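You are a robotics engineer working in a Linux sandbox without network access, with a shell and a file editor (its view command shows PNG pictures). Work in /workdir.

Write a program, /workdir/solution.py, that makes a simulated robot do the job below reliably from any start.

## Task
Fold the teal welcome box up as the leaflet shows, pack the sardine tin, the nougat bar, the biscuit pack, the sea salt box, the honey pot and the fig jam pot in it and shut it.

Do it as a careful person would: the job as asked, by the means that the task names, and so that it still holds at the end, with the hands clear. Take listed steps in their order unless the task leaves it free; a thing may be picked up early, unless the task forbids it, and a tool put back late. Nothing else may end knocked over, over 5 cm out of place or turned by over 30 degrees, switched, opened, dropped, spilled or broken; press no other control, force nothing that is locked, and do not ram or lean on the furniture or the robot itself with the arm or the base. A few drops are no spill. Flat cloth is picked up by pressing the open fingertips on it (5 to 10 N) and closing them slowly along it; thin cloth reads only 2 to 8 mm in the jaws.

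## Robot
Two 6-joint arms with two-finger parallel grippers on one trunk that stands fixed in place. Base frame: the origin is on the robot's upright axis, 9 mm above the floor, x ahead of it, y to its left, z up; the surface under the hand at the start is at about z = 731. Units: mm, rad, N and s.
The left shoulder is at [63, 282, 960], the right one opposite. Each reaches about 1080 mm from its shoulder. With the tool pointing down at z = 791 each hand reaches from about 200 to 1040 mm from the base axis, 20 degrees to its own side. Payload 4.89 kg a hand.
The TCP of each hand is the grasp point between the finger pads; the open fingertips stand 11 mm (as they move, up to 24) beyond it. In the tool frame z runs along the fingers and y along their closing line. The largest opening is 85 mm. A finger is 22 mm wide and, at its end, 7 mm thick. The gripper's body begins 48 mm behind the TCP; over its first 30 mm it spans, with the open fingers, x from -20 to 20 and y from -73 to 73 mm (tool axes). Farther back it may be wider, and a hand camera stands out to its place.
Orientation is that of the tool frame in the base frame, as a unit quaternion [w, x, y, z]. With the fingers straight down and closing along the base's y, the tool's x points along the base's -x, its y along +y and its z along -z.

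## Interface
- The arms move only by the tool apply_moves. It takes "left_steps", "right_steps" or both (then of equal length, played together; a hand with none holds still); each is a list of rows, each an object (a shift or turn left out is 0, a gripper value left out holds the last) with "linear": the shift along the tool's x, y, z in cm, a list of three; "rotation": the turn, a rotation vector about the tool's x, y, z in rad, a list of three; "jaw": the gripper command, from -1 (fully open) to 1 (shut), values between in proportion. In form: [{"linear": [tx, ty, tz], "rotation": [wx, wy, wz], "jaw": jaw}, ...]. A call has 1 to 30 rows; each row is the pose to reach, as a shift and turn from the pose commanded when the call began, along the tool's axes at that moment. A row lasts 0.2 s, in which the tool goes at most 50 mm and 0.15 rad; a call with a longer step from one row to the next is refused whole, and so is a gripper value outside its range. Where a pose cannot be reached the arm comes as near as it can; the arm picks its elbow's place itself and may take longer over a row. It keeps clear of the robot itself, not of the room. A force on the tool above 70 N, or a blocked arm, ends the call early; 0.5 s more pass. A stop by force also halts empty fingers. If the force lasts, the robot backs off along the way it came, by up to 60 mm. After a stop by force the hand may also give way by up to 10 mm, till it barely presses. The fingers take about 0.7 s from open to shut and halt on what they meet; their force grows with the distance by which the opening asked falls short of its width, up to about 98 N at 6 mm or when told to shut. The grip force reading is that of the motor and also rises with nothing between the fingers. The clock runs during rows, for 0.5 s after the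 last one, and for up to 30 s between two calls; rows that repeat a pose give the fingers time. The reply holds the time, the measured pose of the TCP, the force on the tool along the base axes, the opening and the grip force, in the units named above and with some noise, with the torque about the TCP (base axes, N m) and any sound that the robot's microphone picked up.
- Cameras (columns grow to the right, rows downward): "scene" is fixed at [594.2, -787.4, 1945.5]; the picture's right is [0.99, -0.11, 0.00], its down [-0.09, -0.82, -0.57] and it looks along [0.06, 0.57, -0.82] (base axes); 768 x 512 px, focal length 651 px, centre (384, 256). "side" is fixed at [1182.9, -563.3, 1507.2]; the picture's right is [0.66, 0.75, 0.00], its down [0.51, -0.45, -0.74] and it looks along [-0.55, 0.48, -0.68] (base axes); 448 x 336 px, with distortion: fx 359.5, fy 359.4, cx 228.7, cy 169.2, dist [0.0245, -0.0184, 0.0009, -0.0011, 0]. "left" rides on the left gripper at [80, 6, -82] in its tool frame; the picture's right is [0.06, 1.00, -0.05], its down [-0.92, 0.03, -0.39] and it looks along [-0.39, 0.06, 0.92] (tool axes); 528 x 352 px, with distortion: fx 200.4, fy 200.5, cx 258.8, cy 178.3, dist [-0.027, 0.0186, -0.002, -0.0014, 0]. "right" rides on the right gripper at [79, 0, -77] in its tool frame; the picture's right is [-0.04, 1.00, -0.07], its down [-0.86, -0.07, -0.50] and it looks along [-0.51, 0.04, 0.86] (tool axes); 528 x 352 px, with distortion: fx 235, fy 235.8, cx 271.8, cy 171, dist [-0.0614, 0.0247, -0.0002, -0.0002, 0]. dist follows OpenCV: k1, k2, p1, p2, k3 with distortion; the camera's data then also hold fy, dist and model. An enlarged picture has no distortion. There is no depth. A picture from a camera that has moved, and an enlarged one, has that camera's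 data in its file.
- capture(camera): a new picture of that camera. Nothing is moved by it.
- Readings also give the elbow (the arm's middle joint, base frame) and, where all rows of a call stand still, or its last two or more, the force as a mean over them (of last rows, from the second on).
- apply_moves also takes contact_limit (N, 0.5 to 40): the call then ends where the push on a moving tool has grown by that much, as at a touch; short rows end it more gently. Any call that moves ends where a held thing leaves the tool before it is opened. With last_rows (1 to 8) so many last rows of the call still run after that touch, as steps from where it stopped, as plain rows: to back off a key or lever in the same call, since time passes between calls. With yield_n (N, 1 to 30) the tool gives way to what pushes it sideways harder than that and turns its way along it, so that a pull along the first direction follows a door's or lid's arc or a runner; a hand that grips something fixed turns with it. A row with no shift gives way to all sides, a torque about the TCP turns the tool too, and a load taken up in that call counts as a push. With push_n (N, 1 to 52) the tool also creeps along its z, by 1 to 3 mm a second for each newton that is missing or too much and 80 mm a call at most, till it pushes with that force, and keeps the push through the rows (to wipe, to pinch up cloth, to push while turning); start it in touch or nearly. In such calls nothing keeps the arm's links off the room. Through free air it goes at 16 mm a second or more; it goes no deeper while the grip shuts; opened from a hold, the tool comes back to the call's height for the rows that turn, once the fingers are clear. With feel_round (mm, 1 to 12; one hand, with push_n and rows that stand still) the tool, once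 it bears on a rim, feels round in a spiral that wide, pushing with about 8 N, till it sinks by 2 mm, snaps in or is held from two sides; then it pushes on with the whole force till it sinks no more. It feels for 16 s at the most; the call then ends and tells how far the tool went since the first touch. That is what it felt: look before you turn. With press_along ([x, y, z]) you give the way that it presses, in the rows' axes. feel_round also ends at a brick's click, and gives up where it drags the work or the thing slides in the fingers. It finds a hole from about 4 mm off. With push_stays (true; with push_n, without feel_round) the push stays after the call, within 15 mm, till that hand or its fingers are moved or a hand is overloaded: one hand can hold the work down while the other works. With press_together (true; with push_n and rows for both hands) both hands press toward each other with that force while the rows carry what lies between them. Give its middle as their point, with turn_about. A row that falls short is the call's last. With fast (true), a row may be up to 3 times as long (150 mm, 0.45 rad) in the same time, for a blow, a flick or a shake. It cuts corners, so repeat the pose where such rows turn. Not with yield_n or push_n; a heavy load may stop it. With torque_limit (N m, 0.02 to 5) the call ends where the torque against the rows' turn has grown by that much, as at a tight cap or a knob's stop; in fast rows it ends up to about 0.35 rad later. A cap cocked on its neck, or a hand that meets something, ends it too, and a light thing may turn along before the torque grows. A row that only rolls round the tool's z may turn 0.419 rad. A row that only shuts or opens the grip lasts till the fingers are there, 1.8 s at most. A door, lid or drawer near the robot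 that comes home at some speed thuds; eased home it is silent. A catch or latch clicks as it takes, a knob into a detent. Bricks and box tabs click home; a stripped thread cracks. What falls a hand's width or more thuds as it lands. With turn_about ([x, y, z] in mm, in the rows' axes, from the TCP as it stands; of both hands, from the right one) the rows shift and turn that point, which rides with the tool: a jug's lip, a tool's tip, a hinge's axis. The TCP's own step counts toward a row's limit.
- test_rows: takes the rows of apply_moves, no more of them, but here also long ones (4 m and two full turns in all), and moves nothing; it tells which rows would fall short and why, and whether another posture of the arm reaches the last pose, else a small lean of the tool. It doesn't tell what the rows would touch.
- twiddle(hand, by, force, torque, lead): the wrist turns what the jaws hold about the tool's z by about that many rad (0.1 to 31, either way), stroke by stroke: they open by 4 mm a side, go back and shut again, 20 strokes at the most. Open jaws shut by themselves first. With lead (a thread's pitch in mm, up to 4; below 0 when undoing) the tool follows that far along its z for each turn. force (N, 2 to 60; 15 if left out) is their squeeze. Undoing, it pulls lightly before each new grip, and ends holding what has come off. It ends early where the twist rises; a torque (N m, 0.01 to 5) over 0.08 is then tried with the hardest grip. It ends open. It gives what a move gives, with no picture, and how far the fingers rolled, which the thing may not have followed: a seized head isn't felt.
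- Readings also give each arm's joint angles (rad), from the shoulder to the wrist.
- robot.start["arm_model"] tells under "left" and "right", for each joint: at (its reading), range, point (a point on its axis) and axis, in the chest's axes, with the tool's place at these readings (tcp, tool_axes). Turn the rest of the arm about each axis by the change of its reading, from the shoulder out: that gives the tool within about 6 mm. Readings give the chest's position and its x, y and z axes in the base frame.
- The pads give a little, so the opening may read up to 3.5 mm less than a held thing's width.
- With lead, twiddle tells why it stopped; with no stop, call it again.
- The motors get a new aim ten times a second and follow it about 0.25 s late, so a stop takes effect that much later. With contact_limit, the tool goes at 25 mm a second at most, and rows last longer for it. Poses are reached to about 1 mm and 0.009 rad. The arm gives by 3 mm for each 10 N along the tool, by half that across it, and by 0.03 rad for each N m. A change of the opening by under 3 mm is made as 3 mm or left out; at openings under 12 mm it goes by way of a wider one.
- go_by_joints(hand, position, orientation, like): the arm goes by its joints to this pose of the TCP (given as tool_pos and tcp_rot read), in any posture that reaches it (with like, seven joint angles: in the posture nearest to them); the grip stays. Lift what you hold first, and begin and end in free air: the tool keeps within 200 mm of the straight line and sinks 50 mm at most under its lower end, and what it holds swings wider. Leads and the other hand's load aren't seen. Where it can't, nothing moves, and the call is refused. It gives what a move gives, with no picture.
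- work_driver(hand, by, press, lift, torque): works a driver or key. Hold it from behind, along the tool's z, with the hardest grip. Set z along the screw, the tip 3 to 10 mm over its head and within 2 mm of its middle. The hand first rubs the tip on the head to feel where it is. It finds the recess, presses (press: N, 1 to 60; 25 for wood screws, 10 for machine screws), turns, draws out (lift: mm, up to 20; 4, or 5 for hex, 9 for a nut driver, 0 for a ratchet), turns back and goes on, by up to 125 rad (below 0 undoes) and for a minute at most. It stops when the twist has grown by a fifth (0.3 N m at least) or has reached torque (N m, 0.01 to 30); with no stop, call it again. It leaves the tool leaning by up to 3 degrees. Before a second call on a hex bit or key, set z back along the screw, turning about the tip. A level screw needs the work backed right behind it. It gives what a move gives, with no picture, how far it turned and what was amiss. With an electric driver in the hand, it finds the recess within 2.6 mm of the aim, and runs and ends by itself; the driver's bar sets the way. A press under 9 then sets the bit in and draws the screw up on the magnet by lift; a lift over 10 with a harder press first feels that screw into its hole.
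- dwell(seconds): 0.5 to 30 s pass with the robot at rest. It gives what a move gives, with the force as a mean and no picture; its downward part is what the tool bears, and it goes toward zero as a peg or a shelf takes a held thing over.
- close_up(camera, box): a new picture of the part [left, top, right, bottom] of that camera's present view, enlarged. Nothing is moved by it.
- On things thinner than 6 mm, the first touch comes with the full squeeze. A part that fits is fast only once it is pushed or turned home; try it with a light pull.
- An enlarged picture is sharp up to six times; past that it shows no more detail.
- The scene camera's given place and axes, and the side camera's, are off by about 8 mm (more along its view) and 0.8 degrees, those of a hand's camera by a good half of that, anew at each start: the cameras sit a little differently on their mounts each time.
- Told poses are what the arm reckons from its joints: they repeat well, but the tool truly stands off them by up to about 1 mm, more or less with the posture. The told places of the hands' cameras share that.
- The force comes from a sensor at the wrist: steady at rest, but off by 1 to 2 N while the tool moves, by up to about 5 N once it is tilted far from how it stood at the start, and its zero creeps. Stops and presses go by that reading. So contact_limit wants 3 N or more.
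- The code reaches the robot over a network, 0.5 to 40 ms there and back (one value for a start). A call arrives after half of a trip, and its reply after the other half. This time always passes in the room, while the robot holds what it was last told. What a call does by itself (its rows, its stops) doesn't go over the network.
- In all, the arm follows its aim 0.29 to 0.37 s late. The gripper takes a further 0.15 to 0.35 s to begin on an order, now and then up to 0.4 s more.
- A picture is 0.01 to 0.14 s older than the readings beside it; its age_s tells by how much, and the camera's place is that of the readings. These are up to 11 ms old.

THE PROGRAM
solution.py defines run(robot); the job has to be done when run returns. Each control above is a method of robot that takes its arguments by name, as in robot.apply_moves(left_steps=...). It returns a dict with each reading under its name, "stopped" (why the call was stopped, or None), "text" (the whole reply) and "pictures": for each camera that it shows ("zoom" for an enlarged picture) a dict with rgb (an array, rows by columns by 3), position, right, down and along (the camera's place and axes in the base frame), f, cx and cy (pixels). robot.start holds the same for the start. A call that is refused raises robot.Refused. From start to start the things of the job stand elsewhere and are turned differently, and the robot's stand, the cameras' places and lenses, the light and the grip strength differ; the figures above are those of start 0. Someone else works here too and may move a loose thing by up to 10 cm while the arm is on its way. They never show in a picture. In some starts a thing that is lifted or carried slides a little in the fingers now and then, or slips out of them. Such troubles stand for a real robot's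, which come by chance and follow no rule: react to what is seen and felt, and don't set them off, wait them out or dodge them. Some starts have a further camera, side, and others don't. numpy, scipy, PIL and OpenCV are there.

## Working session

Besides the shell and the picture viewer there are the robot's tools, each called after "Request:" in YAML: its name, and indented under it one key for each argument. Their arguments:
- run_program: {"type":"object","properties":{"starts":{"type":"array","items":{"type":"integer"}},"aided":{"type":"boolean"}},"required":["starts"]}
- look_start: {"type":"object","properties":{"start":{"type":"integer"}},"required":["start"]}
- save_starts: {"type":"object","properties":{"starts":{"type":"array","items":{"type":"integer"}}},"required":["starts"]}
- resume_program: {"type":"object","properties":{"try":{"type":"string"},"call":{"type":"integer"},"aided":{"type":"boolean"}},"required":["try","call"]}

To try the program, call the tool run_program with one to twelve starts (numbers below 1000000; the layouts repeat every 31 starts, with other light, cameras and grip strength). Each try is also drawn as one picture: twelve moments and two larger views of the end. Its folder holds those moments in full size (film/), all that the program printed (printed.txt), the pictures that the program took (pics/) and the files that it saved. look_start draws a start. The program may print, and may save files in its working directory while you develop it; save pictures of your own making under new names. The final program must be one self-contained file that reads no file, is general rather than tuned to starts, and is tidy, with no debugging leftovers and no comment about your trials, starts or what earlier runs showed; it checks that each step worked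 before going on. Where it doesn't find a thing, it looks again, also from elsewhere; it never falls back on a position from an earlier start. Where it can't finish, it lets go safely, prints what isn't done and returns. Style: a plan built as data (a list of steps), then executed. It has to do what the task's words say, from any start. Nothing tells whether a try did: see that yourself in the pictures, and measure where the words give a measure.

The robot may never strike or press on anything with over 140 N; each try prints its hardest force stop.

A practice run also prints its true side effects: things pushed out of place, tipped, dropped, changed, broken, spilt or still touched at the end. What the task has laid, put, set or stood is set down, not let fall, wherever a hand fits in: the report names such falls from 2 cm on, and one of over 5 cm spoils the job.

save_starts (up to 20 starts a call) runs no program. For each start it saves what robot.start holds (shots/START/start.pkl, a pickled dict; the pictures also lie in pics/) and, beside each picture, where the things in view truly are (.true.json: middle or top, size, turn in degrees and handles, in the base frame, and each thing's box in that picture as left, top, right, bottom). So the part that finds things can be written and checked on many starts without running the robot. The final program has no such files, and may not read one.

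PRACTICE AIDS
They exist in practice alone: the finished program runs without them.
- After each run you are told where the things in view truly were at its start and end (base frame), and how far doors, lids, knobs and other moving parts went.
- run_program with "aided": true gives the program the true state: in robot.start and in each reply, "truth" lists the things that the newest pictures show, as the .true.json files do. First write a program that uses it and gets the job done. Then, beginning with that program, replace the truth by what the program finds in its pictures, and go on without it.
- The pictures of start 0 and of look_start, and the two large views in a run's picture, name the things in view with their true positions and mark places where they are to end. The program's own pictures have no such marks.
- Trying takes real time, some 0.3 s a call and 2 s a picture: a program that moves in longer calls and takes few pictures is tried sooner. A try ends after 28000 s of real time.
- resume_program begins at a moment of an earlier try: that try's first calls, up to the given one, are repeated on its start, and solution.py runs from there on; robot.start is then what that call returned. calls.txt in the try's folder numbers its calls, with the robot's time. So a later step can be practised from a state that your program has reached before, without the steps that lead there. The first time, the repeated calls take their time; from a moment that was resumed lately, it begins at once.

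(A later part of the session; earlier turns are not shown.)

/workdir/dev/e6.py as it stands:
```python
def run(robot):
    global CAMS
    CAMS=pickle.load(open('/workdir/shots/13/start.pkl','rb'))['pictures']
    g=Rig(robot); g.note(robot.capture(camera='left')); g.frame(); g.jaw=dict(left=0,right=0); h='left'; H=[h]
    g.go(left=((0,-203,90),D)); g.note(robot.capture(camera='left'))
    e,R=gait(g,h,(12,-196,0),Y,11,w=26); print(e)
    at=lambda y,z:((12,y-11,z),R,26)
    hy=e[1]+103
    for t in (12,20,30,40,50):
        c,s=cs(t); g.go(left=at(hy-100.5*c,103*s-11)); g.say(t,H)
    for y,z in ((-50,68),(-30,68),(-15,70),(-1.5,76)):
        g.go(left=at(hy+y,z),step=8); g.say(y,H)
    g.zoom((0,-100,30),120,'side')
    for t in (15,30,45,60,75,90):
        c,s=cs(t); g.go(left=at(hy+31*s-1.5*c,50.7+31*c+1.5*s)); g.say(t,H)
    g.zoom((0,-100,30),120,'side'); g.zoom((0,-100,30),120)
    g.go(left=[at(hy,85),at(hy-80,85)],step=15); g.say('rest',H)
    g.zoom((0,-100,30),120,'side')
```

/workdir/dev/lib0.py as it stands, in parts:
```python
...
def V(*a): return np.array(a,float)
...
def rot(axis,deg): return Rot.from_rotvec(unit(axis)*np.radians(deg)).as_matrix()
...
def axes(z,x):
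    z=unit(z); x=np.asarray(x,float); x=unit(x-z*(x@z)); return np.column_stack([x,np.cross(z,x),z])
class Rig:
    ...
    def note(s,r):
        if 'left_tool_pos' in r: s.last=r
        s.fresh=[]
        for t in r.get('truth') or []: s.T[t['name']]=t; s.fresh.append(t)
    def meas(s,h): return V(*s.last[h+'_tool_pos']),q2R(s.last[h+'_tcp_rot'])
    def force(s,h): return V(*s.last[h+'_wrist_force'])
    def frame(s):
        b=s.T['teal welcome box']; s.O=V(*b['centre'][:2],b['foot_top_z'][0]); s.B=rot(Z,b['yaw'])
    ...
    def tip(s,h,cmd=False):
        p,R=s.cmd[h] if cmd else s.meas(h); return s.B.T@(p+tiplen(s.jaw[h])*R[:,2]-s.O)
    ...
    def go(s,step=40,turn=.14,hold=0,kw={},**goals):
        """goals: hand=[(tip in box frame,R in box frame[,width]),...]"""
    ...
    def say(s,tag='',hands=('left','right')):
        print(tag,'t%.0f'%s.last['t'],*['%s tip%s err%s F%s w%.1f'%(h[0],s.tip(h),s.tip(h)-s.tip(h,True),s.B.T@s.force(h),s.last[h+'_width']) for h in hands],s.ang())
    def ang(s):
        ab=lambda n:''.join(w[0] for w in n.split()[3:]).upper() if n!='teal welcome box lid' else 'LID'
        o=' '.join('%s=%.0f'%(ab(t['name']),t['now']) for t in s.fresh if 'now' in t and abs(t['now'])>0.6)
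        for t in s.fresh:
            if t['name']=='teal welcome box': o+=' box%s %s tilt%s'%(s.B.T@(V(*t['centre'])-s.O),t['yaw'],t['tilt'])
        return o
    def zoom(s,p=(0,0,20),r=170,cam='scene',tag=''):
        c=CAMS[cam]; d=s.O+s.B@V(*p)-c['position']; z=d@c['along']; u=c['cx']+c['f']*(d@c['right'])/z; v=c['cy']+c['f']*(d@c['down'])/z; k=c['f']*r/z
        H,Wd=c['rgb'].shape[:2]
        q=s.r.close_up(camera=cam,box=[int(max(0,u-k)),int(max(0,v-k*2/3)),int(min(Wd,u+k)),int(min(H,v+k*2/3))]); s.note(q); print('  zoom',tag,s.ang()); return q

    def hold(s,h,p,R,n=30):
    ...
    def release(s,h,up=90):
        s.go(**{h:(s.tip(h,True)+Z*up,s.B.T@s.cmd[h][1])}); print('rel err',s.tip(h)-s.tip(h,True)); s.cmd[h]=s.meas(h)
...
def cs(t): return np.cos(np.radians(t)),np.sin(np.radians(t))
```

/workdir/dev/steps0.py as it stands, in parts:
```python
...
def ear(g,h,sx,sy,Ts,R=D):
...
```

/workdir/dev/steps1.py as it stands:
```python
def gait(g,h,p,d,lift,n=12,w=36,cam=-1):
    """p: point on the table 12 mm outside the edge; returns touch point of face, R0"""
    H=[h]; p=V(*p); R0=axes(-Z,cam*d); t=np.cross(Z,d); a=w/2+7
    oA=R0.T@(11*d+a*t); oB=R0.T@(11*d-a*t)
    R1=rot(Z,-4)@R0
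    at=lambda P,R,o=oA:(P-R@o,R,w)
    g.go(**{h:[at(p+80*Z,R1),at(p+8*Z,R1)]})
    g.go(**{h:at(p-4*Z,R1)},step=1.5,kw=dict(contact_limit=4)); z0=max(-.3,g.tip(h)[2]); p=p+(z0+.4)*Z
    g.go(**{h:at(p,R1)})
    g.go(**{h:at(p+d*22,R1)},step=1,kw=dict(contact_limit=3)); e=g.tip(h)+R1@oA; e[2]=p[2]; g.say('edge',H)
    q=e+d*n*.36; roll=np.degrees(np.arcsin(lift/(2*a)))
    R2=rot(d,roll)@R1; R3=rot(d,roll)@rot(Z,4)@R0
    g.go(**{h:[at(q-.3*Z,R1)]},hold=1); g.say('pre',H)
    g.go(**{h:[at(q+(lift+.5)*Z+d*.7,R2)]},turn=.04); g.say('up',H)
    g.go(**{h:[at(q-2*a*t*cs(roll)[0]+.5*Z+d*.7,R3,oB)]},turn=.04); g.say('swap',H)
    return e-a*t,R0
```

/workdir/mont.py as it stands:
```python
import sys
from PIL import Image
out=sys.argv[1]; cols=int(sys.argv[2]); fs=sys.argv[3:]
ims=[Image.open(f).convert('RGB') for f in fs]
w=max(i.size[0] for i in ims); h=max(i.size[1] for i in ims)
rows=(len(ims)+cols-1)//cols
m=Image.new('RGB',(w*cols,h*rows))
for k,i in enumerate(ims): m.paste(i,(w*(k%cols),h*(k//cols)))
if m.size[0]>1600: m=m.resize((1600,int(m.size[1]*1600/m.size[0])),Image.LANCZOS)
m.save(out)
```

```bash
cd /workdir && sed -i 's/t=np.cross(Z,d); a=w\/2+7$/t=np.cross(Z,d); a=w\/2+7; p=p+a*t/' dev/steps1.py && cat dev/lib0.py dev/steps0.py dev/steps1.py dev/e6.py > solution.py; grep -n "p=p+a" solution.py
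```

```text
132:    H=[h]; p=V(*p); R0=axes(-Z,cam*d); t=np.cross(Z,d); a=w/2+7; p=p+a*t
```

Request:
resume_program:
  try: "016_start13"
  call: 53
  aided: true

```text
start 13: the program ran to its end; ended at 130 s after 30 calls; force stops 0; side effects: welcome box is still touched; picture: runs/022_start13/film.png
truly, at the start (base frame, mm): teal welcome box middle [711.0, 33.0, 740.0], turned -177.0 degrees; sardine tin middle [1054.0, -274.0, 750.0], turned 179.0 degrees; teal welcome box inside top [712.0, 31.0, 741.0], turned -177.0 degrees; nougat bar middle [750.0, 278.0, 749.0], turned 88.0 degrees; biscuit pack middle [780.0, -466.0, 753.0], turned 120.0 degrees; sea salt box middle [948.0, -241.0, 756.0], turned -77.0 degrees; honey pot middle [706.0, 401.0, 758.0], turned 107.0 degrees; fig jam pot middle [630.0, 349.0, 758.0], turned -138.0 degrees; teal welcome box inner wall middle [702.0, 199.0, 740.0], turned to -0.0 degrees (shut 90.0, open 0.0); teal welcome box wall top middle [704.0, 172.0, 740.0], turned to -0.0 degrees (shut 90.0, open 0.0); teal welcome box front wall middle [705.0, 144.0, 740.0], turned to -0.0 degrees (shut 90.0, open 0.0); teal welcome box right front ear middle [584.0, 139.0, 740.0], turned to -0.0 degrees (shut 90.0, open 0.0); teal welcome box left front ear middle [826.0, 152.0, 740.0], turned to -0.0 degrees (shut 90.0, open 0.0); teal welcome box right side middle [590.0, 26.0, 740.0], turned to -0.0 degrees (shut 90.0, open 0.0); tennis ball middle [895.0, 422.0, 775.0], turned -29.0 degrees; teal welcome box left side middle [832.0, 40.0, 740.0], turned to 0.0 degrees (shut 90.0, open 0.0)
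truly, at the end (base frame, mm): teal welcome box middle [711.0, 34.0, 740.0], turned -176.0 degrees; sardine tin middle [1054.0, -274.0, 750.0], turned 179.0 degrees; teal welcome box inside top [712.0, 32.0, 741.0], turned -176.0 degrees; nougat bar middle [750.0, 278.0, 749.0], turned 88.0 degrees; biscuit pack middle [780.0, -466.0, 753.0], turned 120.0 degrees; sea salt box middle [948.0, -241.0, 756.0], turned -77.0 degrees; honey pot middle [706.0, 401.0, 758.0], turned 107.0 degrees; fig jam pot middle [630.0, 349.0, 758.0], turned -138.0 degrees; teal welcome box back wall middle [720.0, -77.0, 740.0], turned to 0.1 degrees (shut 90.0, open 0.0); teal welcome box inner wall middle [703.0, 155.0, 810.0], turned to 1.5 degrees (shut 90.0, open 0.0); teal welcome box wall top middle [703.0, 150.0, 783.0], turned to 23.5 degrees (shut 90.0, open 0.0); teal welcome box right back ear middle [616.0, -84.0, 763.0], turned to -0.6 degrees (shut 90.0, open 0.0); teal welcome box left back ear middle [823.0, -69.0, 763.0], turned to -0.6 degrees (shut 90.0, open 0.0); teal welcome box front wall middle [704.0, 135.0, 760.0], turned to 53.7 degrees (shut 90.0, open 0.0); teal welcome box right side middle [608.0, 26.0, 763.0], turned to 72.5 degrees (shut 90.0, open 0.0); teal welcome box left side middle [815.0, 41.0, 763.0], turned to 72.3 degrees (shut 90.0, open 0.0)
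truly, parts that move: teal welcome box inner wall turns from 90 (shut) to 0 (open) degrees: -0 at the start, -0 to 12.4 on the way, 1.5 at the end; teal welcome box wall top turns from 90 (shut) to 0 (open) degrees: -0 at the start, -0 to 51.1 on the way, 23.5 at the end; teal welcome box front wall turns from 90 (shut) to 0 (open) degrees: -0 at the start, -0 to 99.5 on the way, 53.7 at the end; teal welcome box right front ear turns from 90 (shut) to 0 (open) degrees: -0 at the start, -0 to 132.8 on the way, 127.8 at the end; teal welcome box left front ear turns from 90 (shut) to 0 (open) degrees: -0 at the start, -0 to 129.2 on the way, 128.1 at the end; teal welcome box right side turns from 90 (shut) to 0 (open) degrees: -0 at the start, -0 to 74.4 on the way, 72.5 at the end; teal welcome box left side turns from 90 (shut) to 0 (open) degrees: 0 at the start, 0 to 73.9 on the way, 72.3 at the end; teal welcome box back wall turns from 90 (shut) to 0 (open) degrees: 0.1 at the start, 0.1 to 0.1 on the way, 0.1 at the end
176.0 tilt0
[  12.3 -189.4    0.8]
12 t114 l tip[  12.2 -198.1   10.7] err[ 0.2 -2.4  0.3] F[ 1.1 -6.4  0.5] w26.0 IW=4 WT=5 FW=6 RS=74 LS=74 box[0. 0. 2.] -176.0 tilt0
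20 t115 l tip[  12.  -194.4   23.8] err[ 0.  -2.6 -0.4] F[ 1.7 -6.3  0.4] w26.0 IW=7 WT=8 FW=11 RS=74 RFE=78 box[0. 0. 2.] -176.0 tilt0
30 t116 l tip[  12.1 -186.5   40.4] err[ 0.1 -2.1 -0.1] F[ 0.9 -6.   0.8] w26.0 IW=11 WT=12 FW=17 RFE=78 RS=74 box[0. 0. 2.] -176.0 tilt0
40 t116 l tip[  12.1 -176.3   55.8] err[ 0.1 -1.9  0.6] F[ 0.9 -4.7  1.3] w26.0 IW=11 WT=13 FW=27 RFE=78 RS=74 box[0. 0. 2.] -176.0 tilt0
50 t117 l tip[  11.9 -163.5   69. ] err[-0.1 -1.5  1.1] F[ 3.  -5.9  2.9] w26.0 IW=12 WT=13 FW=38 RFE=78 RS=74 box[0. 0. 2.] -176.0 tilt0
-50 t118 l tip[  11.3 -148.7   70. ] err[-0.7 -1.3  2. ] F[-0.4 -4.   2.7] w26.0 IW=12 WT=14 FW=47 RFE=78 RS=74 box[0. 0. 2.] -176.0 tilt0
-30 t120 l tip[  12.3 -128.4   68.4] err[ 0.3 -1.   0.4] F[-0.8 -2.4  1.6] w26.0 IW=10 WT=11 FW=63 RFE=80 LFE=80 box[0. 0. 2.] -176.0 tilt0
-15 t121 l tip[  11.7 -113.    71.2] err[-0.3 -0.6  1.2] F[-0.5 -1.8  1.6] w26.0 IW=7 WT=8 FW=74 RFE=84 LFE=84 box[0. 0. 2.] -176.0 tilt0
-1.5 t122 l tip[ 12.3 -99.9  75.5] err[ 0.3 -1.  -0.5] F[-0.8 -1.7 -0.8] w26.0 IW=4 WT=5 FW=86 RFE=88 LFE=88 box[0. 0. 2.] -176.0 tilt0
  zoom  IW=4 WT=5 FW=86 RFE=88 LFE=88 box[0. 0. 2.] -176.0 tilt0
15 t123 l tip[ 12.2 -92.   80.9] err[ 0.2 -1.2 -0.1] F[-0.1 -3.3 -1.7] w26.0 IW=4 WT=5 FW=92 RFE=95 LFE=95 box[0. 0. 2.] -176.0 tilt0
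30 t124 l tip[ 12.4 -84.2  80. ] err[ 0.4 -1.   1.7] F[ 1.4 -3.2  2.6] w26.0 IW=6 WT=9 FW=95 RFE=109 LFE=108 box[0. 0. 2.] -176.0 tilt0
45 t124 l tip[ 12.2 -77.1  77.4] err[ 0.2 -0.6  3.7] F[ 1.  -2.7  5.6] w26.0 IW=11 WT=14 FW=97 RFE=119 LFE=118 box[0. 0. 2.] -176.0 tilt0
60 t125 l tip[ 11.4 -71.4  72. ] err[-0.6 -0.1  4.5] F[ 0.2 -1.6  8.2] w26.0 IW=12 WT=23 FW=100 RFE=133 LFE=129 box[0. 0. 2.] -176.0 tilt0
75 t126 l tip[ 11.7 -66.9  65.3] err[-0.3  0.9  5.1] F[-0.2  0.1  7.7] w26.0 IW=12 WT=40 FW=99 RFE=130 LFE=126 box[0. 0. 2.] -176.0 tilt0
90 t127 l tip[ 11.5 -65.3  60.6] err[-0.5  1.1  8.4] F[ 1.2  0.8 16. ] w26.0 IW=12 WT=51 FW=99 RFE=128 LFE=128 box[0. 0. 2.] -176.0 tilt0
  zoom  IW=12 WT=51 FW=99 RFE=128 LFE=128 box[0. 0. 2.] -176.0 tilt0
  zoom  IW=12 WT=51 FW=99 RFE=128 LFE=128 box[0. 0. 2.] -176.0 tilt0
rest t130 l tip[  11.8 -177.9   85. ] err[-0.2 -0.5 -0. ] F[ 0.2 -0.3  0. ] w26.0 IW=2 WT=24 FW=54 RS=72 LS=72 box[0. 0. 2.] -176.0 tilt0
  zoom  IW=2 WT=24 FW=54 RS=72 LS=72 box[0. 0. 2.] -176.0 tilt0
```

```bash
cd /workdir && ls runs/022*/pics/*.png && python3 mont.py pics/a.png 2 $(ls runs/022*/pics/*zoom.png)
```

```text
runs/022_start13/pics/072_left.png
runs/022_start13/pics/074_left.png
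runs/022_start13/pics/095_zoom.png
runs/022_start13/pics/103_zoom.png
runs/022_start13/pics/104_zoom.png
runs/022_start13/pics/106_zoom.png
```

View /workdir/pics/a.png

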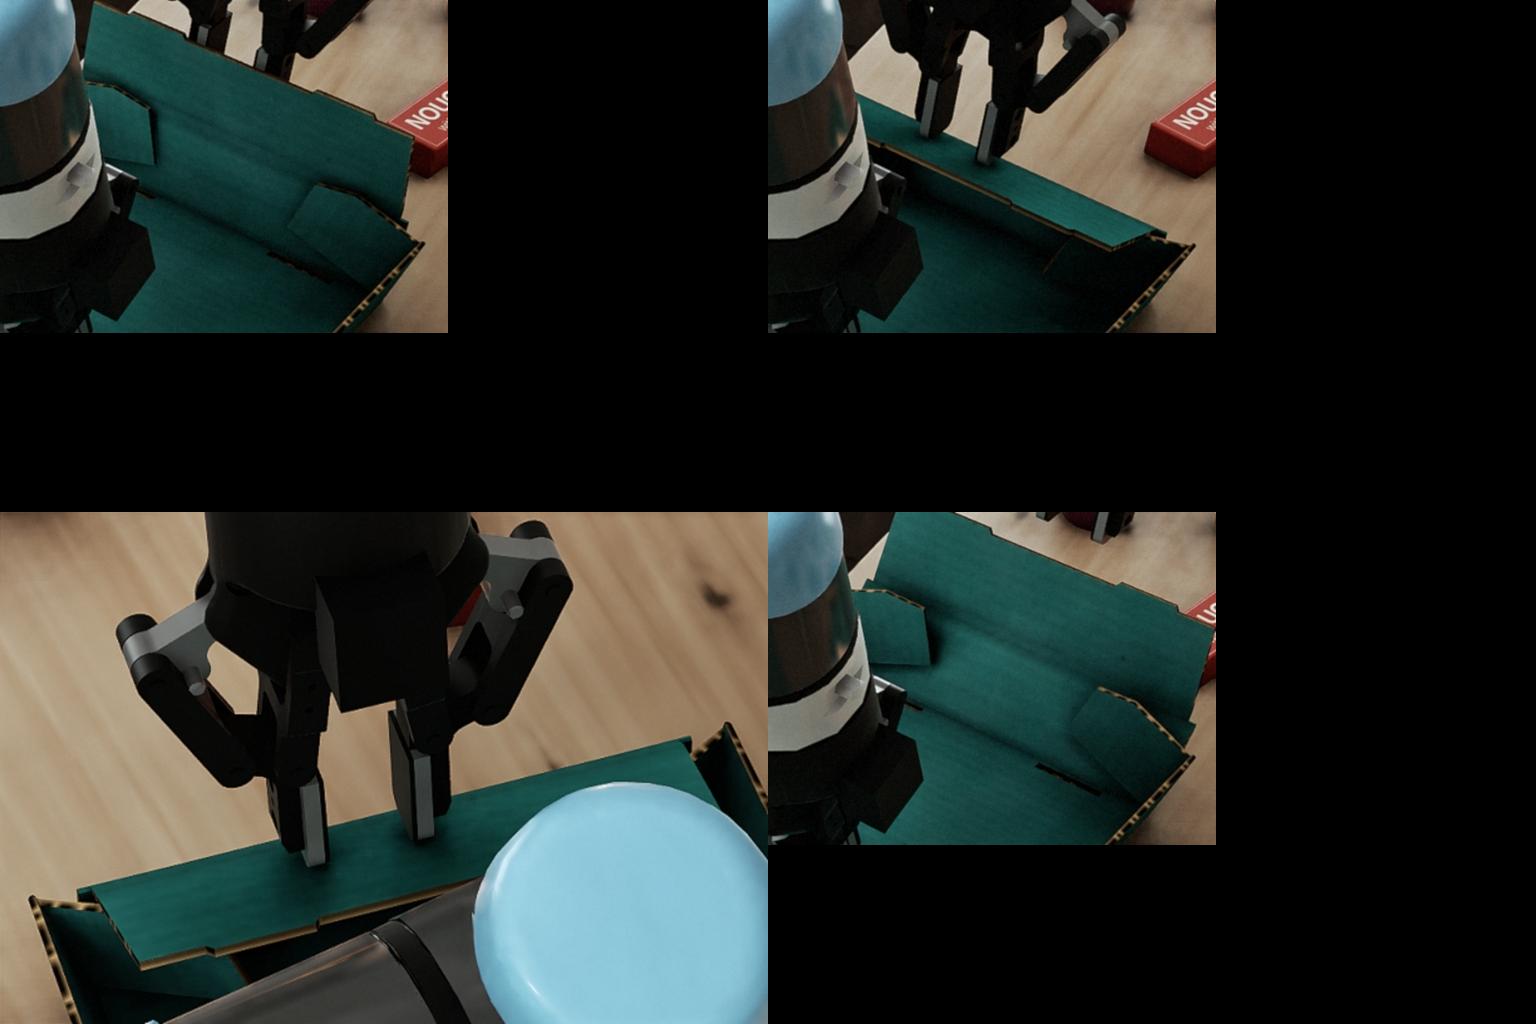

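```bash
cd /workdir
cat >> dev/steps1.py <<'EOF'
def side(g,s,Ts,y=45):
    h='right'; H=[h]; w=26
    g.go(right=[(V(g.tip('right')[0],130,100),D,w),((s*163,130,100),D)])
    e,R=gait(g,h,(s*153,y,0),-s*X,7,w=w,cam=-s); hx=s*e[0]-49.3; print('hx',hx)
    def arc(t,r,n=1.5): c,sn=cs(t); return (V(s*(hx+11+r*c+n*sn),y,1.5+r*sn-n*c),D)
    g.go(right=[(V(s*(hx+11+46.5*cs(t)[0]+1.5*cs(t)[1]),y,49.5*cs(t)[1]-7),D) for t in (12,20,30,40,50,60)]+[arc(75,40),arc(90,37)]); g.say('90',H)
    for T in Ts:
        g.go(right=[arc(t,36) for t in np.linspace(105,T,3)],step=15,hold=0); a=g.ang(); f=np.linalg.norm(g.force('right'))
    print(a,f)
    g.go(right=[arc(t,37,1.5) for t in (120,100,80,65)]+[((s*135,y,90),D)]); print(g.ang())
def front(g,x=12):
    h='left'; H=[h]
    g.go(left=((0,-203,90),D)); g.note(g.r.capture(camera='left'))
    e,R=gait(g,h,(x,-196,0),Y,11,w=26)
    at=lambda y,z:((x,y-11,z),R,26); hy=e[1]+103
    g.go(left=[at(hy-100*cs(t)[0],103*cs(t)[1]-11) for t in (12,20,28)]); g.say(28,H)
    for t in (50,65,80,95):
        c,s=cs(t); g.go(left=at(hy-46-53*c,14+53*s-11-(t-40)/12)); g.say(t,H)
    for t,z in ((115,10),(135,6),(150,3)):
        c,s=cs(t); g.go(left=at(hy-48-38*c-1.5*s,z+38*s)); g.say(t,H)
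    g.go(left=[at(hy-30,42),at(hy-48,45),at(hy-85,45)]); g.say('rest',H)
    return hy
EOF
cat > dev/e7.py <<'EOF'
def run(robot):
    global CAMS
    CAMS=robot.start['pictures']
    g=Rig(robot); g.frame()
    g.hold('left',(0,-58),rot(X,25)@D,50)
    side(g,-1,[147]*6); side(g,1,[147]*6); g.zoom()
    g.release('left',110); g.go(left=((0,-130,100),D)); g.hold('right',(0,55),rot(X,-25)@D,50)
    ear(g,'left',1,-1,[118]); ear(g,'left',-1,-1,[118])
    front(g); g.zoom((0,-100,30),120,'side')
EOF
cat dev/lib0.py dev/steps0.py dev/steps1.py dev/e7.py > solution.py
```

```text
(no output)
```

Request:
run_program:
  starts: [13]
  aided: true

```text
start 13: the program ran to its end; ended at 118 s after 70 calls; force stops 0; side effects: welcome box is still touched; picture: runs/023_start13/film.png
truly, at the start (base frame, mm): teal welcome box middle [711.0, 33.0, 740.0], turned -177.0 degrees; sardine tin middle [1054.0, -274.0, 750.0], turned 179.0 degrees; teal welcome box inside top [712.0, 31.0, 741.0], turned -177.0 degrees; nougat bar middle [750.0, 278.0, 749.0], turned 88.0 degrees; biscuit pack middle [780.0, -466.0, 753.0], turned 120.0 degrees; sea salt box middle [948.0, -241.0, 756.0], turned -77.0 degrees; honey pot middle [706.0, 401.0, 758.0], turned 107.0 degrees; fig jam pot middle [630.0, 349.0, 758.0], turned -138.0 degrees; teal welcome box inner wall middle [702.0, 199.0, 740.0], turned to -0.0 degrees (shut 90.0, open 0.0); teal welcome box wall top middle [704.0, 172.0, 740.0], turned to -0.0 degrees (shut 90.0, open 0.0); teal welcome box front wall middle [705.0, 144.0, 740.0], turned to -0.0 degrees (shut 90.0, open 0.0); teal welcome box right front ear middle [584.0, 139.0, 740.0], turned to -0.0 degrees (shut 90.0, open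 0.0); teal welcome box left front ear middle [826.0, 152.0, 740.0], turned to -0.0 degrees (shut 90.0, open 0.0); teal welcome box right side middle [590.0, 26.0, 740.0], turned to -0.0 degrees (shut 90.0, open 0.0); tennis ball middle [895.0, 422.0, 775.0], turned -29.0 degrees; teal welcome box left side middle [832.0, 40.0, 740.0], turned to 0.0 degrees (shut 90.0, open 0.0)
truly, at the end (base frame, mm): teal welcome box middle [711.0, 33.0, 740.0], turned -177.0 degrees; sardine tin middle [1054.0, -274.0, 750.0], turned 179.0 degrees; teal welcome box inside top [711.0, 31.0, 741.0], turned -177.0 degrees; nougat bar middle [750.0, 278.0, 749.0], turned 88.0 degrees; biscuit pack middle [780.0, -466.0, 753.0], turned 120.0 degrees; sea salt box middle [948.0, -241.0, 756.0], turned -77.0 degrees; honey pot middle [706.0, 401.0, 758.0], turned 107.0 degrees; fig jam pot middle [630.0, 349.0, 758.0], turned -138.0 degrees; teal welcome box back wall middle [718.0, -78.0, 740.0], turned to 0.0 degrees (shut 90.0, open 0.0); teal welcome box inner wall middle [703.0, 178.0, 770.0], turned to 1.5 degrees (shut 90.0, open 0.0); teal welcome box wall top middle [703.0, 170.0, 744.0], turned to 69.6 degrees (shut 90.0, open 0.0); teal welcome box front wall middle [705.0, 144.0, 740.0], turned to 1.1 degrees (shut 90.0, open 0.0); teal welcome box right back ear middle [616.0, -83.0, 764.0], turned to -0.3 degrees (shut 90.0, open 0.0); teal welcome box right front ear middle [628.0, 127.0, 769.0], turned to 58.3 degrees (shut 90.0, open 0.0); teal welcome box right side middle [609.0, 27.0, 764.0], turned to 76.9 degrees (shut 90.0, open 0.0); teal welcome box left back ear middle [839.0, -70.0, 740.0], turned to -0.0 degrees (shut 90.0, open 0.0)
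truly, parts that move: teal welcome box inner wall turns from 90 (shut) to 0 (open) degrees: -0 at the start, -0 to 14.8 on the way, 1.5 at the end; teal welcome box wall top turns from 90 (shut) to 0 (open) degrees: -0 at the start, -0 to 139.5 on the way, 69.6 at the end; teal welcome box front wall turns from 90 (shut) to 0 (open) degrees: -0 at the start, -0 to 13.5 on the way, 1.1 at the end; teal welcome box right front ear turns from 90 (shut) to 0 (open) degrees: -0 at the start, -9 to 114.8 on the way, 58.3 at the end; teal welcome box left front ear turns from 90 (shut) to 0 (open) degrees: -0 at the start, -0 to -0 on the way, -0 at the end; teal welcome box right side turns from 90 (shut) to 0 (open) degrees: -0 at the start, -0 to 140 on the way, 76.9 at the end; teal welcome box left side turns from 90 (shut) to 0 (open) degrees: 0 at the start, 0 to 1.3 on the way, 1.3 at the end; teal welcome box back wall turns from 90 (shut) to 0 (open) degrees: -0 at the start, -0 to -0 on the way, 0 at the end
wap t54 r tip[155.3  47.8   2.2] err[ 3.6 -0.6 -1.8] F[ 9.5  0.2 -2.1] w26.4 RS=10 LS=1 box[-1.   0.1  2. ] -177.0 tilt0
hx 95.11466453820726
90 t57 r tip[108.8  44.6  39.5] err[ 1.2 -0.4  1. ] F[ 3.5 -0.2  2. ] w26.4 RS=89 LS=1 box[-1.   0.1  2. ] -177.0 tilt0
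RS=140 RBE=-9 RFE=-9 box[-1.   0.1  2. ] -177.0 tilt0 13.531444860028806
RS=80 LS=1 box[-1.   0.1  2. ] -177.0 tilt0
  zoom  RS=80 LS=1 box[-1.   0.1  2. ] -177.0 tilt0
rel err [  2.5   1.3 -24.1]
hold [ 2.5 -0.4 49.5] [ 0.3 54.4  3. ]
RFE=115 RS=86 box[-0.1 -1.   2. ] -177.0 tilt0
RFE=58 RS=77 box[-0.1 -1.   2. ] -177.0 tilt0
LS=1 RS=77 box[-0.1 -1.   2. ] -177.0 tilt0
RS=77 box[-0.1 -1.   2. ] -177.0 tilt0
edge t104 l tip[  11.4 -202.3    0.8] err[0. 0. 0.] F[ 0.4 -1.4 -0.2] w26.0 RS=77 RFE=58 box[-0.1 -1.   2. ] -177.0 tilt0
pre t105 l tip[  11.3 -202.1    0.8] err[-0.1 -4.1  0.1] F[  1.1 -10.9   0.7] w25.7 RS=77 RFE=58 box[-0.1 -1.   2. ] -177.0 tilt0
up t107 l tip[   9.9 -200.6    7.9] err[-0.7 -3.4  0.7] F[  0.  -11.1   0.9] w26.0 IW=3 WT=3 FW=3 RFE=58 RS=77 box[-0.1 -1.   2. ] -177.0 tilt0
swap t109 l tip[  11.4 -200.6    7.2] err[-0.8 -3.4  0.4] F[-0.1 -9.9  1.1] w26.0 IW=3 WT=3 FW=3 RFE=58 RS=77 box[0. 0. 2.] -177.0 tilt0
28 t111 l tip[  11.6 -188.3   38. ] err[-0.4 -2.1  0.6] F[ 1.7 -8.1  1.1] w25.7 IW=12 WT=14 FW=14 RFE=58 RS=77 box[0. 0. 2.] -177.0 tilt0
50 t112 l tip[  11.7 -180.3   44.3] err[-0.3 -2.4  1.5] F[ 1.4 -7.1  3.2] w26.0 IW=15 WT=27 FW=11 RFE=58 RS=77 box[0. 0. 2.] -177.0 tilt0
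65 t112 l tip[  11.5 -167.2   50. ] err[-0.5 -0.9  1. ] F[ 0.2 -4.5  2.5] w26.0 IW=15 WT=47 FW=8 RFE=58 RS=77 box[0. 0. 2.] -177.0 tilt0
80 t113 l tip[  11.4 -154.1   53.4] err[-0.6 -1.   1.5] F[-0.5 -3.8  2.1] w26.0 IW=14 WT=64 FW=7 RFE=58 RS=77 box[0. 0. 2.] -177.0 tilt0
95 t114 l tip[  11.2 -140.7   52.7] err[-0.8 -1.4  1.5] F[-0.9 -3.1  2.1] w26.0 IW=12 WT=82 FW=7 RFE=58 RS=77 box[0. 0. 2.] -177.0 tilt0
115 t115 l tip[  11.  -131.6   45.9] err[-1.  -0.4  1.4] F[ 0.2 -1.9  3.2] w26.0 IW=11 WT=100 FW=1 RFE=58 RS=77 box[0. 0. 2.] -177.0 tilt0
135 t116 l tip[  12.1 -120.    34.2] err[0.1 0.1 1.3] F[-0.7 -1.6  3.9] w26.0 IW=10 WT=122 RFE=78 RS=77 box[0. 0. 2.] -177.0 tilt0
150 t117 l tip[  11.5 -113.5   24.4] err[-0.5  0.3  2.4] F[-0.  -0.3  3.9] w26.0 IW=10 WT=140 RFE=88 RS=77 box[0. 0. 2.] -177.0 tilt0
rest t118 l tip[  11.5 -182.7   45. ] err[-0.5  0.2 -0. ] F[-0.2  0.2 -0.1] w26.0 IW=2 WT=70 FW=1 RFE=58 RS=77 box[0. 0. 2.] -177.0 tilt0
  zoom  IW=2 WT=70 FW=1 RFE=58 RS=77 box[0. 0. 2.] -177.0 tilt0
```

```bash
cd /workdir && head -16 runs/023*/printed.txt; sed -n 1,22p runs/023*/calls.txt | tr '\n' ';'
```

```text
hold [ 2.4 -0.5 50.3] [ -0.5 -57.9   3.4]
edge t21 r tip[-163.8   45.4    0.3] err[0. 0. 0.] F[-0.1 -0.1  1.7] w26.4  box[-1.   0.1  2. ] -177.0 tilt0
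pre t22 r tip[-160.5   46.     0.4] err[-1.   0.5  0.1] F[-1.9  0.7  2.4] w26.4  box[-1.   0.1  2. ] -177.0 tilt0
up t24 r tip[-158.1   46.7    3.1] err[ 0.7  1.  -1.6] F[-0.6 -0.3 -0.2] w26.4  box[-1.   0.1  2. ] -177.0 tilt0
swap t25 r tip[-158.4   45.3    3.1] err[ 0.3  1.2 -1.3] F[-4.   0.6 -0.7] w26.4  box[-1.   0.1  2. ] -177.0 tilt0
hx 102.13086972884663
90 t28 r tip[-113.2   47.7   36.1] err[ 1.5  2.7 -2.4] F[-0.4  0.4 -0.1] w26.4 LS=1 box[-1.   0.1  2. ] -177.0 tilt0
LS=1 box[-1.   0.1  2. ] -177.0 tilt0 0.33166247903553997
LS=1 box[-1.   0.1  2. ] -177.0 tilt0
edge t50 r tip[156.8  47.1  -3.9] err[0. 0. 0.] F[ 1.6 -0.5  0.6] w26.4 LS=1 box[-1.   0.1  2. ] -177.0 tilt0
pre t51 r tip[156.5  47.1  -1. ] err[ 4.   0.  -0.8] F[10.5  2.2 -0.3] w26.0 RS=2 LS=1 box[-1.   0.1  2. ] -177.0 tilt0
up t53 r tip[155.6  46.3   2.8] err[ 3.9 -0.5 -1.4] F[10.6  0.3 -2.3] w26.0 RS=10 LS=1 box[-1.   0.1  2. ] -177.0 tilt0
swap t54 r tip[155.3  47.8   2.2] err[ 3.6 -0.6 -1.8] F[ 9.5  0.2 -2.1] w26.4 RS=10 LS=1 box[-1.   0.1  2. ] -177.0 tilt0
hx 95.11466453820726
90 t57 r tip[108.8  44.6  39.5] err[ 1.2 -0.4  1. ] F[ 3.5 -0.2  2. ] w26.4 RS=89 LS=1 box[-1.   0.1  2. ] -177.0 tilt0
RS=140 RBE=-9 RFE=-9 box[-1.   0.1  2. ] -177.0 tilt0 13.531444860028806
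1 2.5 s apply_moves;2 4.4 s apply_moves;3 6.1 s apply_moves;4 7.5 s apply_moves;5 13.6 s apply_moves;6 15.3 s apply_moves;7 17.5 s apply_moves;8 19.4 s apply_moves;9 20.8 s apply_moves;10 21.9 s apply_moves;11 23.6 s apply_moves;12 25.0 s apply_moves;13 27.5 s apply_moves;14 28.8 s apply_moves;15 30.3 s apply_moves;16 31.8 s apply_moves;17 33.3 s apply_moves;18 34.8 s apply_moves;19 36.2 s apply_moves;20 38.1 s apply_moves;21 41.0 s apply_moves;22 43.6 s apply_moves;
```

```bash
cd /workdir
cat > dev/steps1.py <<'EOF'
def gait(g,h,p,d,lift,n=12,w=26,cam=-1):
    """p: expected point on the edge"""
    H=[h]; p=V(*p); R0=axes(-Z,cam*d); t=np.cross(Z,d); a=w/2+7; p=p+a*t
    oA=R0.T@(11*d+a*t); oB=R0.T@(11*d-a*t)
    R1=rot(Z,-4)@R0
    at=lambda P,R,o=oA:(P-R@o,R,w)
    g.go(**{h:[at(p-7*d+80*Z,R1),at(p-7*d+8*Z,R1)]}); g.cmd[h]=g.meas(h); f0=g.force(h)
    g.go(**{h:[at(p-7*d-1*Z,R1),at(p+3*d-1*Z,R1)]},step=4); e=g.tip(h)+R1@oA; g.say('edge',H)
    q=e+d*n*.36; roll=np.degrees(np.arcsin(lift/(2*a)))
    R2=rot(d,roll)@R1; R3=rot(d,roll)@rot(Z,4)@R0
    g.go(**{h:[at(q-.3*Z,R1),at(q+(lift+.5)*Z+d*.7,R2),at(q-2*a*t*cs(roll)[0]+1*Z+d*.7,R3,oB)]},turn=.05); g.say('swap',H)
    return e-a*t,R0
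def side(g,s,Ts,y=45):
    h='right'; H=[h]; w=26
    g.go(right=[(V(g.tip('right')[0],130,100),D,w),((s*163,130,100),D)])
    e,R=gait(g,h,(s*146,y,0),-s*X,7,w=w,cam=-s); hx=s*e[0]-49.1; print('hx',hx)
    def arc(t,r,n=1.5): c,sn=cs(t); return (V(s*(hx+11+r*c+n*sn),y,1.5+r*sn-n*c),D)
    g.go(right=[(V(s*(hx+11+46.5*cs(t)[0]+1.5*cs(t)[1]),y,49.5*cs(t)[1]-7),D) for t in (12,20,30,40,50,60)]+[arc(75,40),arc(90,37)]); g.say('90',H)
    for T in Ts:
        g.go(right=[arc(t,36) for t in np.linspace(105,T,3)],step=15,hold=0); a=g.ang(); f=np.linalg.norm(g.force('right'))
    print(a,f)
    g.go(right=[arc(t,37,1.5) for t in (120,100,80,65)]+[((s*135,y,90),D)]); print(g.ang())
def front(g,x=12):
    h='left'; H=[h]
    g.go(left=((0,-203,90),D)); g.note(g.r.capture(camera='left'))
    e,R=gait(g,h,(x,-189.5,0),Y,11,w=26)
    at=lambda y,z:((x,y-11,z),R,26); hy=e[1]+102.8
    g.go(left=[at(hy-100*cs(t)[0],103*cs(t)[1]-11) for t in (12,20,28)]+[at(hy-46-53*cs(t)[0],14+53*cs(t)[1]-11-(t-40)/12) for t in (50,65,80,95)]+[at(hy-36,44)]); g.say('hook',H)
    g.go(left=[at(hy-56,44),at(hy-56,-.5),at(hy-46.5,-.5)],step=15); g.say('bend',H)
    for t in (15,30,45,60):
        c,s=cs(t); g.go(left=at(hy-1.5-45.5*c,49*s-max(0,t-30)/4),step=6); g.say(t,H)
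    g.go(left=at(hy-6,38),step=8); g.say('up',H); g.zoom((0,-100,30),120,'side')
    g.go(left=[at(hy-65,30),at(hy-70,100)],step=15); g.say('rest',H)
    return hy
def roll(g,hy):
    H=['left']
    at=lambda y,z,w:((0,y-w/2,z),D,w)
    g.go(left=[at(hy-75,100,60),at(hy-75,76,60)])
    for y,z in ((-40,77),(-20,80),(0,80),(18,72),(31,58),(38,49)):
        g.go(left=at(hy+y,z,60),step=10); g.say((y,z),H)
    g.zoom((0,-100,30),120,'side')
    for b in (15,30,45,60,75,88):
        c,s=cs(b); y=6.8+36*c+.5*s
        g.go(left=at(hy+y,50.7-36*s-1.5*c,y+2.5),step=5,hold=2); g.say(b,H)
    g.zoom((0,-100,30),120,'side')
EOF
cat > dev/e7.py <<'EOF'
def run(robot):
    global CAMS
    CAMS=robot.start['pictures']
    g=Rig(robot); g.frame()
    g.hold('left',(0,-58),rot(X,25)@D,50)
    side(g,-1,[147]*6); side(g,1,[147]*6); g.zoom()
    g.release('left',110); g.go(left=((0,-130,100),D)); g.hold('right',(0,55),rot(X,-25)@D,50)
    ear(g,'left',1,-1,[118]); ear(g,'left',-1,-1,[118])
    hy=front(g); print('hy',hy); roll(g,hy)
EOF
cat dev/lib0.py dev/steps0.py dev/steps1.py dev/e7.py > solution.py
```

```text
(no output)
```

Request:
run_program:
  starts: [13]
  aided: true

```text
start 13: the program ran to its end; ended at 125 s after 72 calls; force stops 0; side effects: welcome box is still touched; picture: runs/024_start13/film.png
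truly, at the start (base frame, mm): teal welcome box middle [711.0, 33.0, 740.0], turned -177.0 degrees; sardine tin middle [1054.0, -274.0, 750.0], turned 179.0 degrees; teal welcome box inside top [712.0, 31.0, 741.0], turned -177.0 degrees; nougat bar middle [750.0, 278.0, 749.0], turned 88.0 degrees; biscuit pack middle [780.0, -466.0, 753.0], turned 120.0 degrees; sea salt box middle [948.0, -241.0, 756.0], turned -77.0 degrees; honey pot middle [706.0, 401.0, 758.0], turned 107.0 degrees; fig jam pot middle [630.0, 349.0, 758.0], turned -138.0 degrees; teal welcome box inner wall middle [702.0, 199.0, 740.0], turned to -0.0 degrees (shut 90.0, open 0.0); teal welcome box wall top middle [704.0, 172.0, 740.0], turned to -0.0 degrees (shut 90.0, open 0.0); teal welcome box front wall middle [705.0, 144.0, 740.0], turned to -0.0 degrees (shut 90.0, open 0.0); teal welcome box right front ear middle [584.0, 139.0, 740.0], turned to -0.0 degrees (shut 90.0, open 0.0); teal welcome box left front ear middle [826.0, 152.0, 740.0], turned to -0.0 degrees (shut 90.0, open 0.0); teal welcome box right side middle [590.0, 26.0, 740.0], turned to -0.0 degrees (shut 90.0, open 0.0); tennis ball middle [895.0, 422.0, 775.0], turned -29.0 degrees; teal welcome box left side middle [832.0, 40.0, 740.0], turned to 0.0 degrees (shut 90.0, open 0.0)
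truly, at the end (base frame, mm): teal welcome box middle [712.0, 32.0, 740.0], turned -177.0 degrees; sardine tin middle [1054.0, -274.0, 750.0], turned 179.0 degrees; teal welcome box inside top [712.0, 30.0, 741.0], turned -177.0 degrees; nougat bar middle [750.0, 278.0, 749.0], turned 88.0 degrees; biscuit pack middle [780.0, -466.0, 753.0], turned 120.0 degrees; sea salt box middle [948.0, -241.0, 756.0], turned -77.0 degrees; honey pot middle [706.0, 401.0, 758.0], turned 107.0 degrees; fig jam pot middle [630.0, 349.0, 758.0], turned -138.0 degrees; teal welcome box front wall middle [707.0, 142.0, 748.0], turned to 18.6 degrees (shut 90.0, open 0.0); teal welcome box back wall middle [717.0, -79.0, 740.0], turned to 0.0 degrees (shut 90.0, open 0.0); teal welcome box wall top middle [706.0, 166.0, 759.0], turned to 59.4 degrees (shut 90.0, open 0.0); teal welcome box inner wall middle [705.0, 170.0, 786.0], turned to 2.6 degrees (shut 90.0, open 0.0); teal welcome box right front ear middle [632.0, 125.0, 769.0], turned to 63.3 degrees (shut 90.0, open 0.0); teal welcome box left front ear middle [783.0, 132.0, 769.0], turned to 62.8 degrees (shut 90.0, open 0.0); teal welcome box right back ear middle [616.0, -83.0, 764.0], turned to -0.2 degrees (shut 90.0, open 0.0); teal welcome box left back ear middle [818.0, -74.0, 764.0], turned to -0.6 degrees (shut 90.0, open 0.0)
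truly, parts that move: teal welcome box inner wall turns from 90 (shut) to 0 (open) degrees: -0 at the start, -1.5 to 12.4 on the way, 2.6 at the end; teal welcome box wall top turns from 90 (shut) to 0 (open) degrees: -0 at the start, -0 to 111.2 on the way, 59.4 at the end; teal welcome box front wall turns from 90 (shut) to 0 (open) degrees: -0 at the start, -0.2 to 54.6 on the way, 18.6 at the end; teal welcome box right front ear turns from 90 (shut) to 0 (open) degrees: -0 at the start, -9.4 to 127 on the way, 63.3 at the end; teal welcome box left front ear turns from 90 (shut) to 0 (open) degrees: -0 at the start, -5.8 to 126.8 on the way, 62.8 at the end; teal welcome box right side turns from 90 (shut) to 0 (open) degrees: -0 at the start, -0 to 140.2 on the way, 79.7 at the end; teal welcome box left side turns from 90 (shut) to 0 (open) degrees: 0 at the start, 0 to 138.2 on the way, 78.9 at the end; teal welcome box back wall turns from 90 (shut) to 0 (open) degrees: -0 at the start, -0 to 0.1 on the way, 0 at the end
6] F[ -3.5 -10.8   2.8] w26.0 IW=8 WT=103 FW=18 RFE=69 LFE=69 box[-0.9  1.1  2. ] -177.0 tilt0
60 t102 l tip[   9.9 -127.3   37.1] err[-2.1 -5.9  2.2] F[  0.2 -16.3   9.9] w26.0 IW=4 WT=109 FW=30 RFE=87 LFE=86 box[-0.9  1.1  2. ] -177.0 tilt0
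up t103 l tip[   9.6 -109.6   46.6] err[-2.4 -6.4  8.6] F[  2.1 -19.   23. ] w26.4 WT=111 FW=55 RFE=127 LFE=127 box[-0.9  1.1  2. ] -177.0 tilt0
  zoom  WT=111 FW=55 RFE=127 LFE=127 box[-0.9  1.1  2. ] -177.0 tilt0
rest t105 l tip[  11.9 -166.7   99.6] err[-0.1  0.5 -0.4] F[-0.1  0.1 -0.2] w26.0 IW=3 WT=59 RS=80 LS=79 FW=19 box[-0.9  1.1  2. ] -177.0 tilt0
hy -86.16922907008878
(-40, 77) t110 l tip[  -0.7 -156.4   76.7] err[-0.7 -0.2 -0.3] F[ 0.3 -0.  -0.3] w60.0 IW=3 WT=59 FW=19 RFE=63 LFE=63 box[-0.9  1.1  2. ] -177.0 tilt0
(-20, 80) t112 l tip[  -1.  -135.9   79.4] err[-1.   0.3 -0.6] F[ 0.3 -0.2 -0.2] w60.0 IW=3 WT=59 FW=19 RFE=63 LFE=63 box[-0.9  1.1  2. ] -177.0 tilt0
(0, 80) t113 l tip[  -0.2 -115.8   79.1] err[-0.2  0.3 -0.9] F[0.  0.1 0.2] w60.0 IW=3 WT=59 FW=19 RFE=63 LFE=63 box[-0.9  1.1  2. ] -177.0 tilt0
(18, 72) t114 l tip[ -0.8 -97.8  70.8] err[-0.8  0.4 -1.2] F[-0.4 -0.2  0.3] w60.0 IW=3 WT=59 FW=19 RFE=63 LFE=63 box[-0.9  1.1  2. ] -177.0 tilt0
(31, 58) t115 l tip[ -0.5 -85.3  57. ] err[-0.5 -0.1 -1. ] F[-0.2  0.3  0.3] w60.0 IW=3 FW=19 WT=59 RFE=63 LFE=63 box[-0.9  1.1  2. ] -177.0 tilt0
(38, 49) t116 l tip[ -1.2 -77.8  47.9] err[-1.2  0.3 -1.1] F[-0.2  0.   0.2] w60.0 IW=3 FW=19 WT=59 RFE=63 LFE=63 box[-0.9  1.1  2. ] -177.0 tilt0
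  zoom  IW=3 FW=19 WT=59 RFE=63 LFE=63 box[-0.9  1.1  2. ] -177.0 tilt0
15 t118 l tip[ -0.5 -66.9  38.3] err[-0.5 -0.3 -1.6] F[ 0.2 -0.4 -0.2] w44.0 FW=19 IW=3 WT=59 RFE=63 LFE=63 box[-0.9  1.1  2. ] -177.0 tilt0
30 t119 l tip[ -0.8 -68.3  29.8] err[-0.8 -0.  -1.6] F[ 0.3 -0.1 -0.1] w40.8 FW=19 IW=3 WT=59 RFE=63 LFE=63 box[-0.9  1.1  2. ] -177.0 tilt0
45 t120 l tip[ -0.9 -70.8  23. ] err[-0.9  0.3 -1.2] F[ 0.3 -0.   0.1] w34.9 FW=19 IW=3 WT=59 RFE=63 LFE=63 box[-0.9  1.1  2. ] -177.0 tilt0
60 t122 l tip[ -0.5 -74.8  18.1] err[-0.5 -0.  -0.7] F[0.7 0.1 0.3] w28.1 FW=19 WT=59 IW=3 RFE=63 LFE=63 box[-0.9  1.1  2. ] -177.0 tilt0
75 t124 l tip[ -0.5 -79.2  14.6] err[-0.5 -0.1 -0.9] F[ 0.3  0.1 -0.3] w18.9 FW=19 WT=59 IW=3 RFE=63 LFE=63 box[-0.9  1.1  2. ] -177.0 tilt0
88 t125 l tip[ -0.7 -83.5  14.1] err[-0.7 -0.4 -0.6] F[-0.3  0.1  0. ] w10.9 FW=19 WT=59 IW=3 RFE=63 LFE=63 box[-0.9  1.1  2. ] -177.0 tilt0
  zoom  FW=19 WT=59 IW=3 RFE=63 LFE=63 box[-0.9  1.1  2. ] -177.0 tilt0
```

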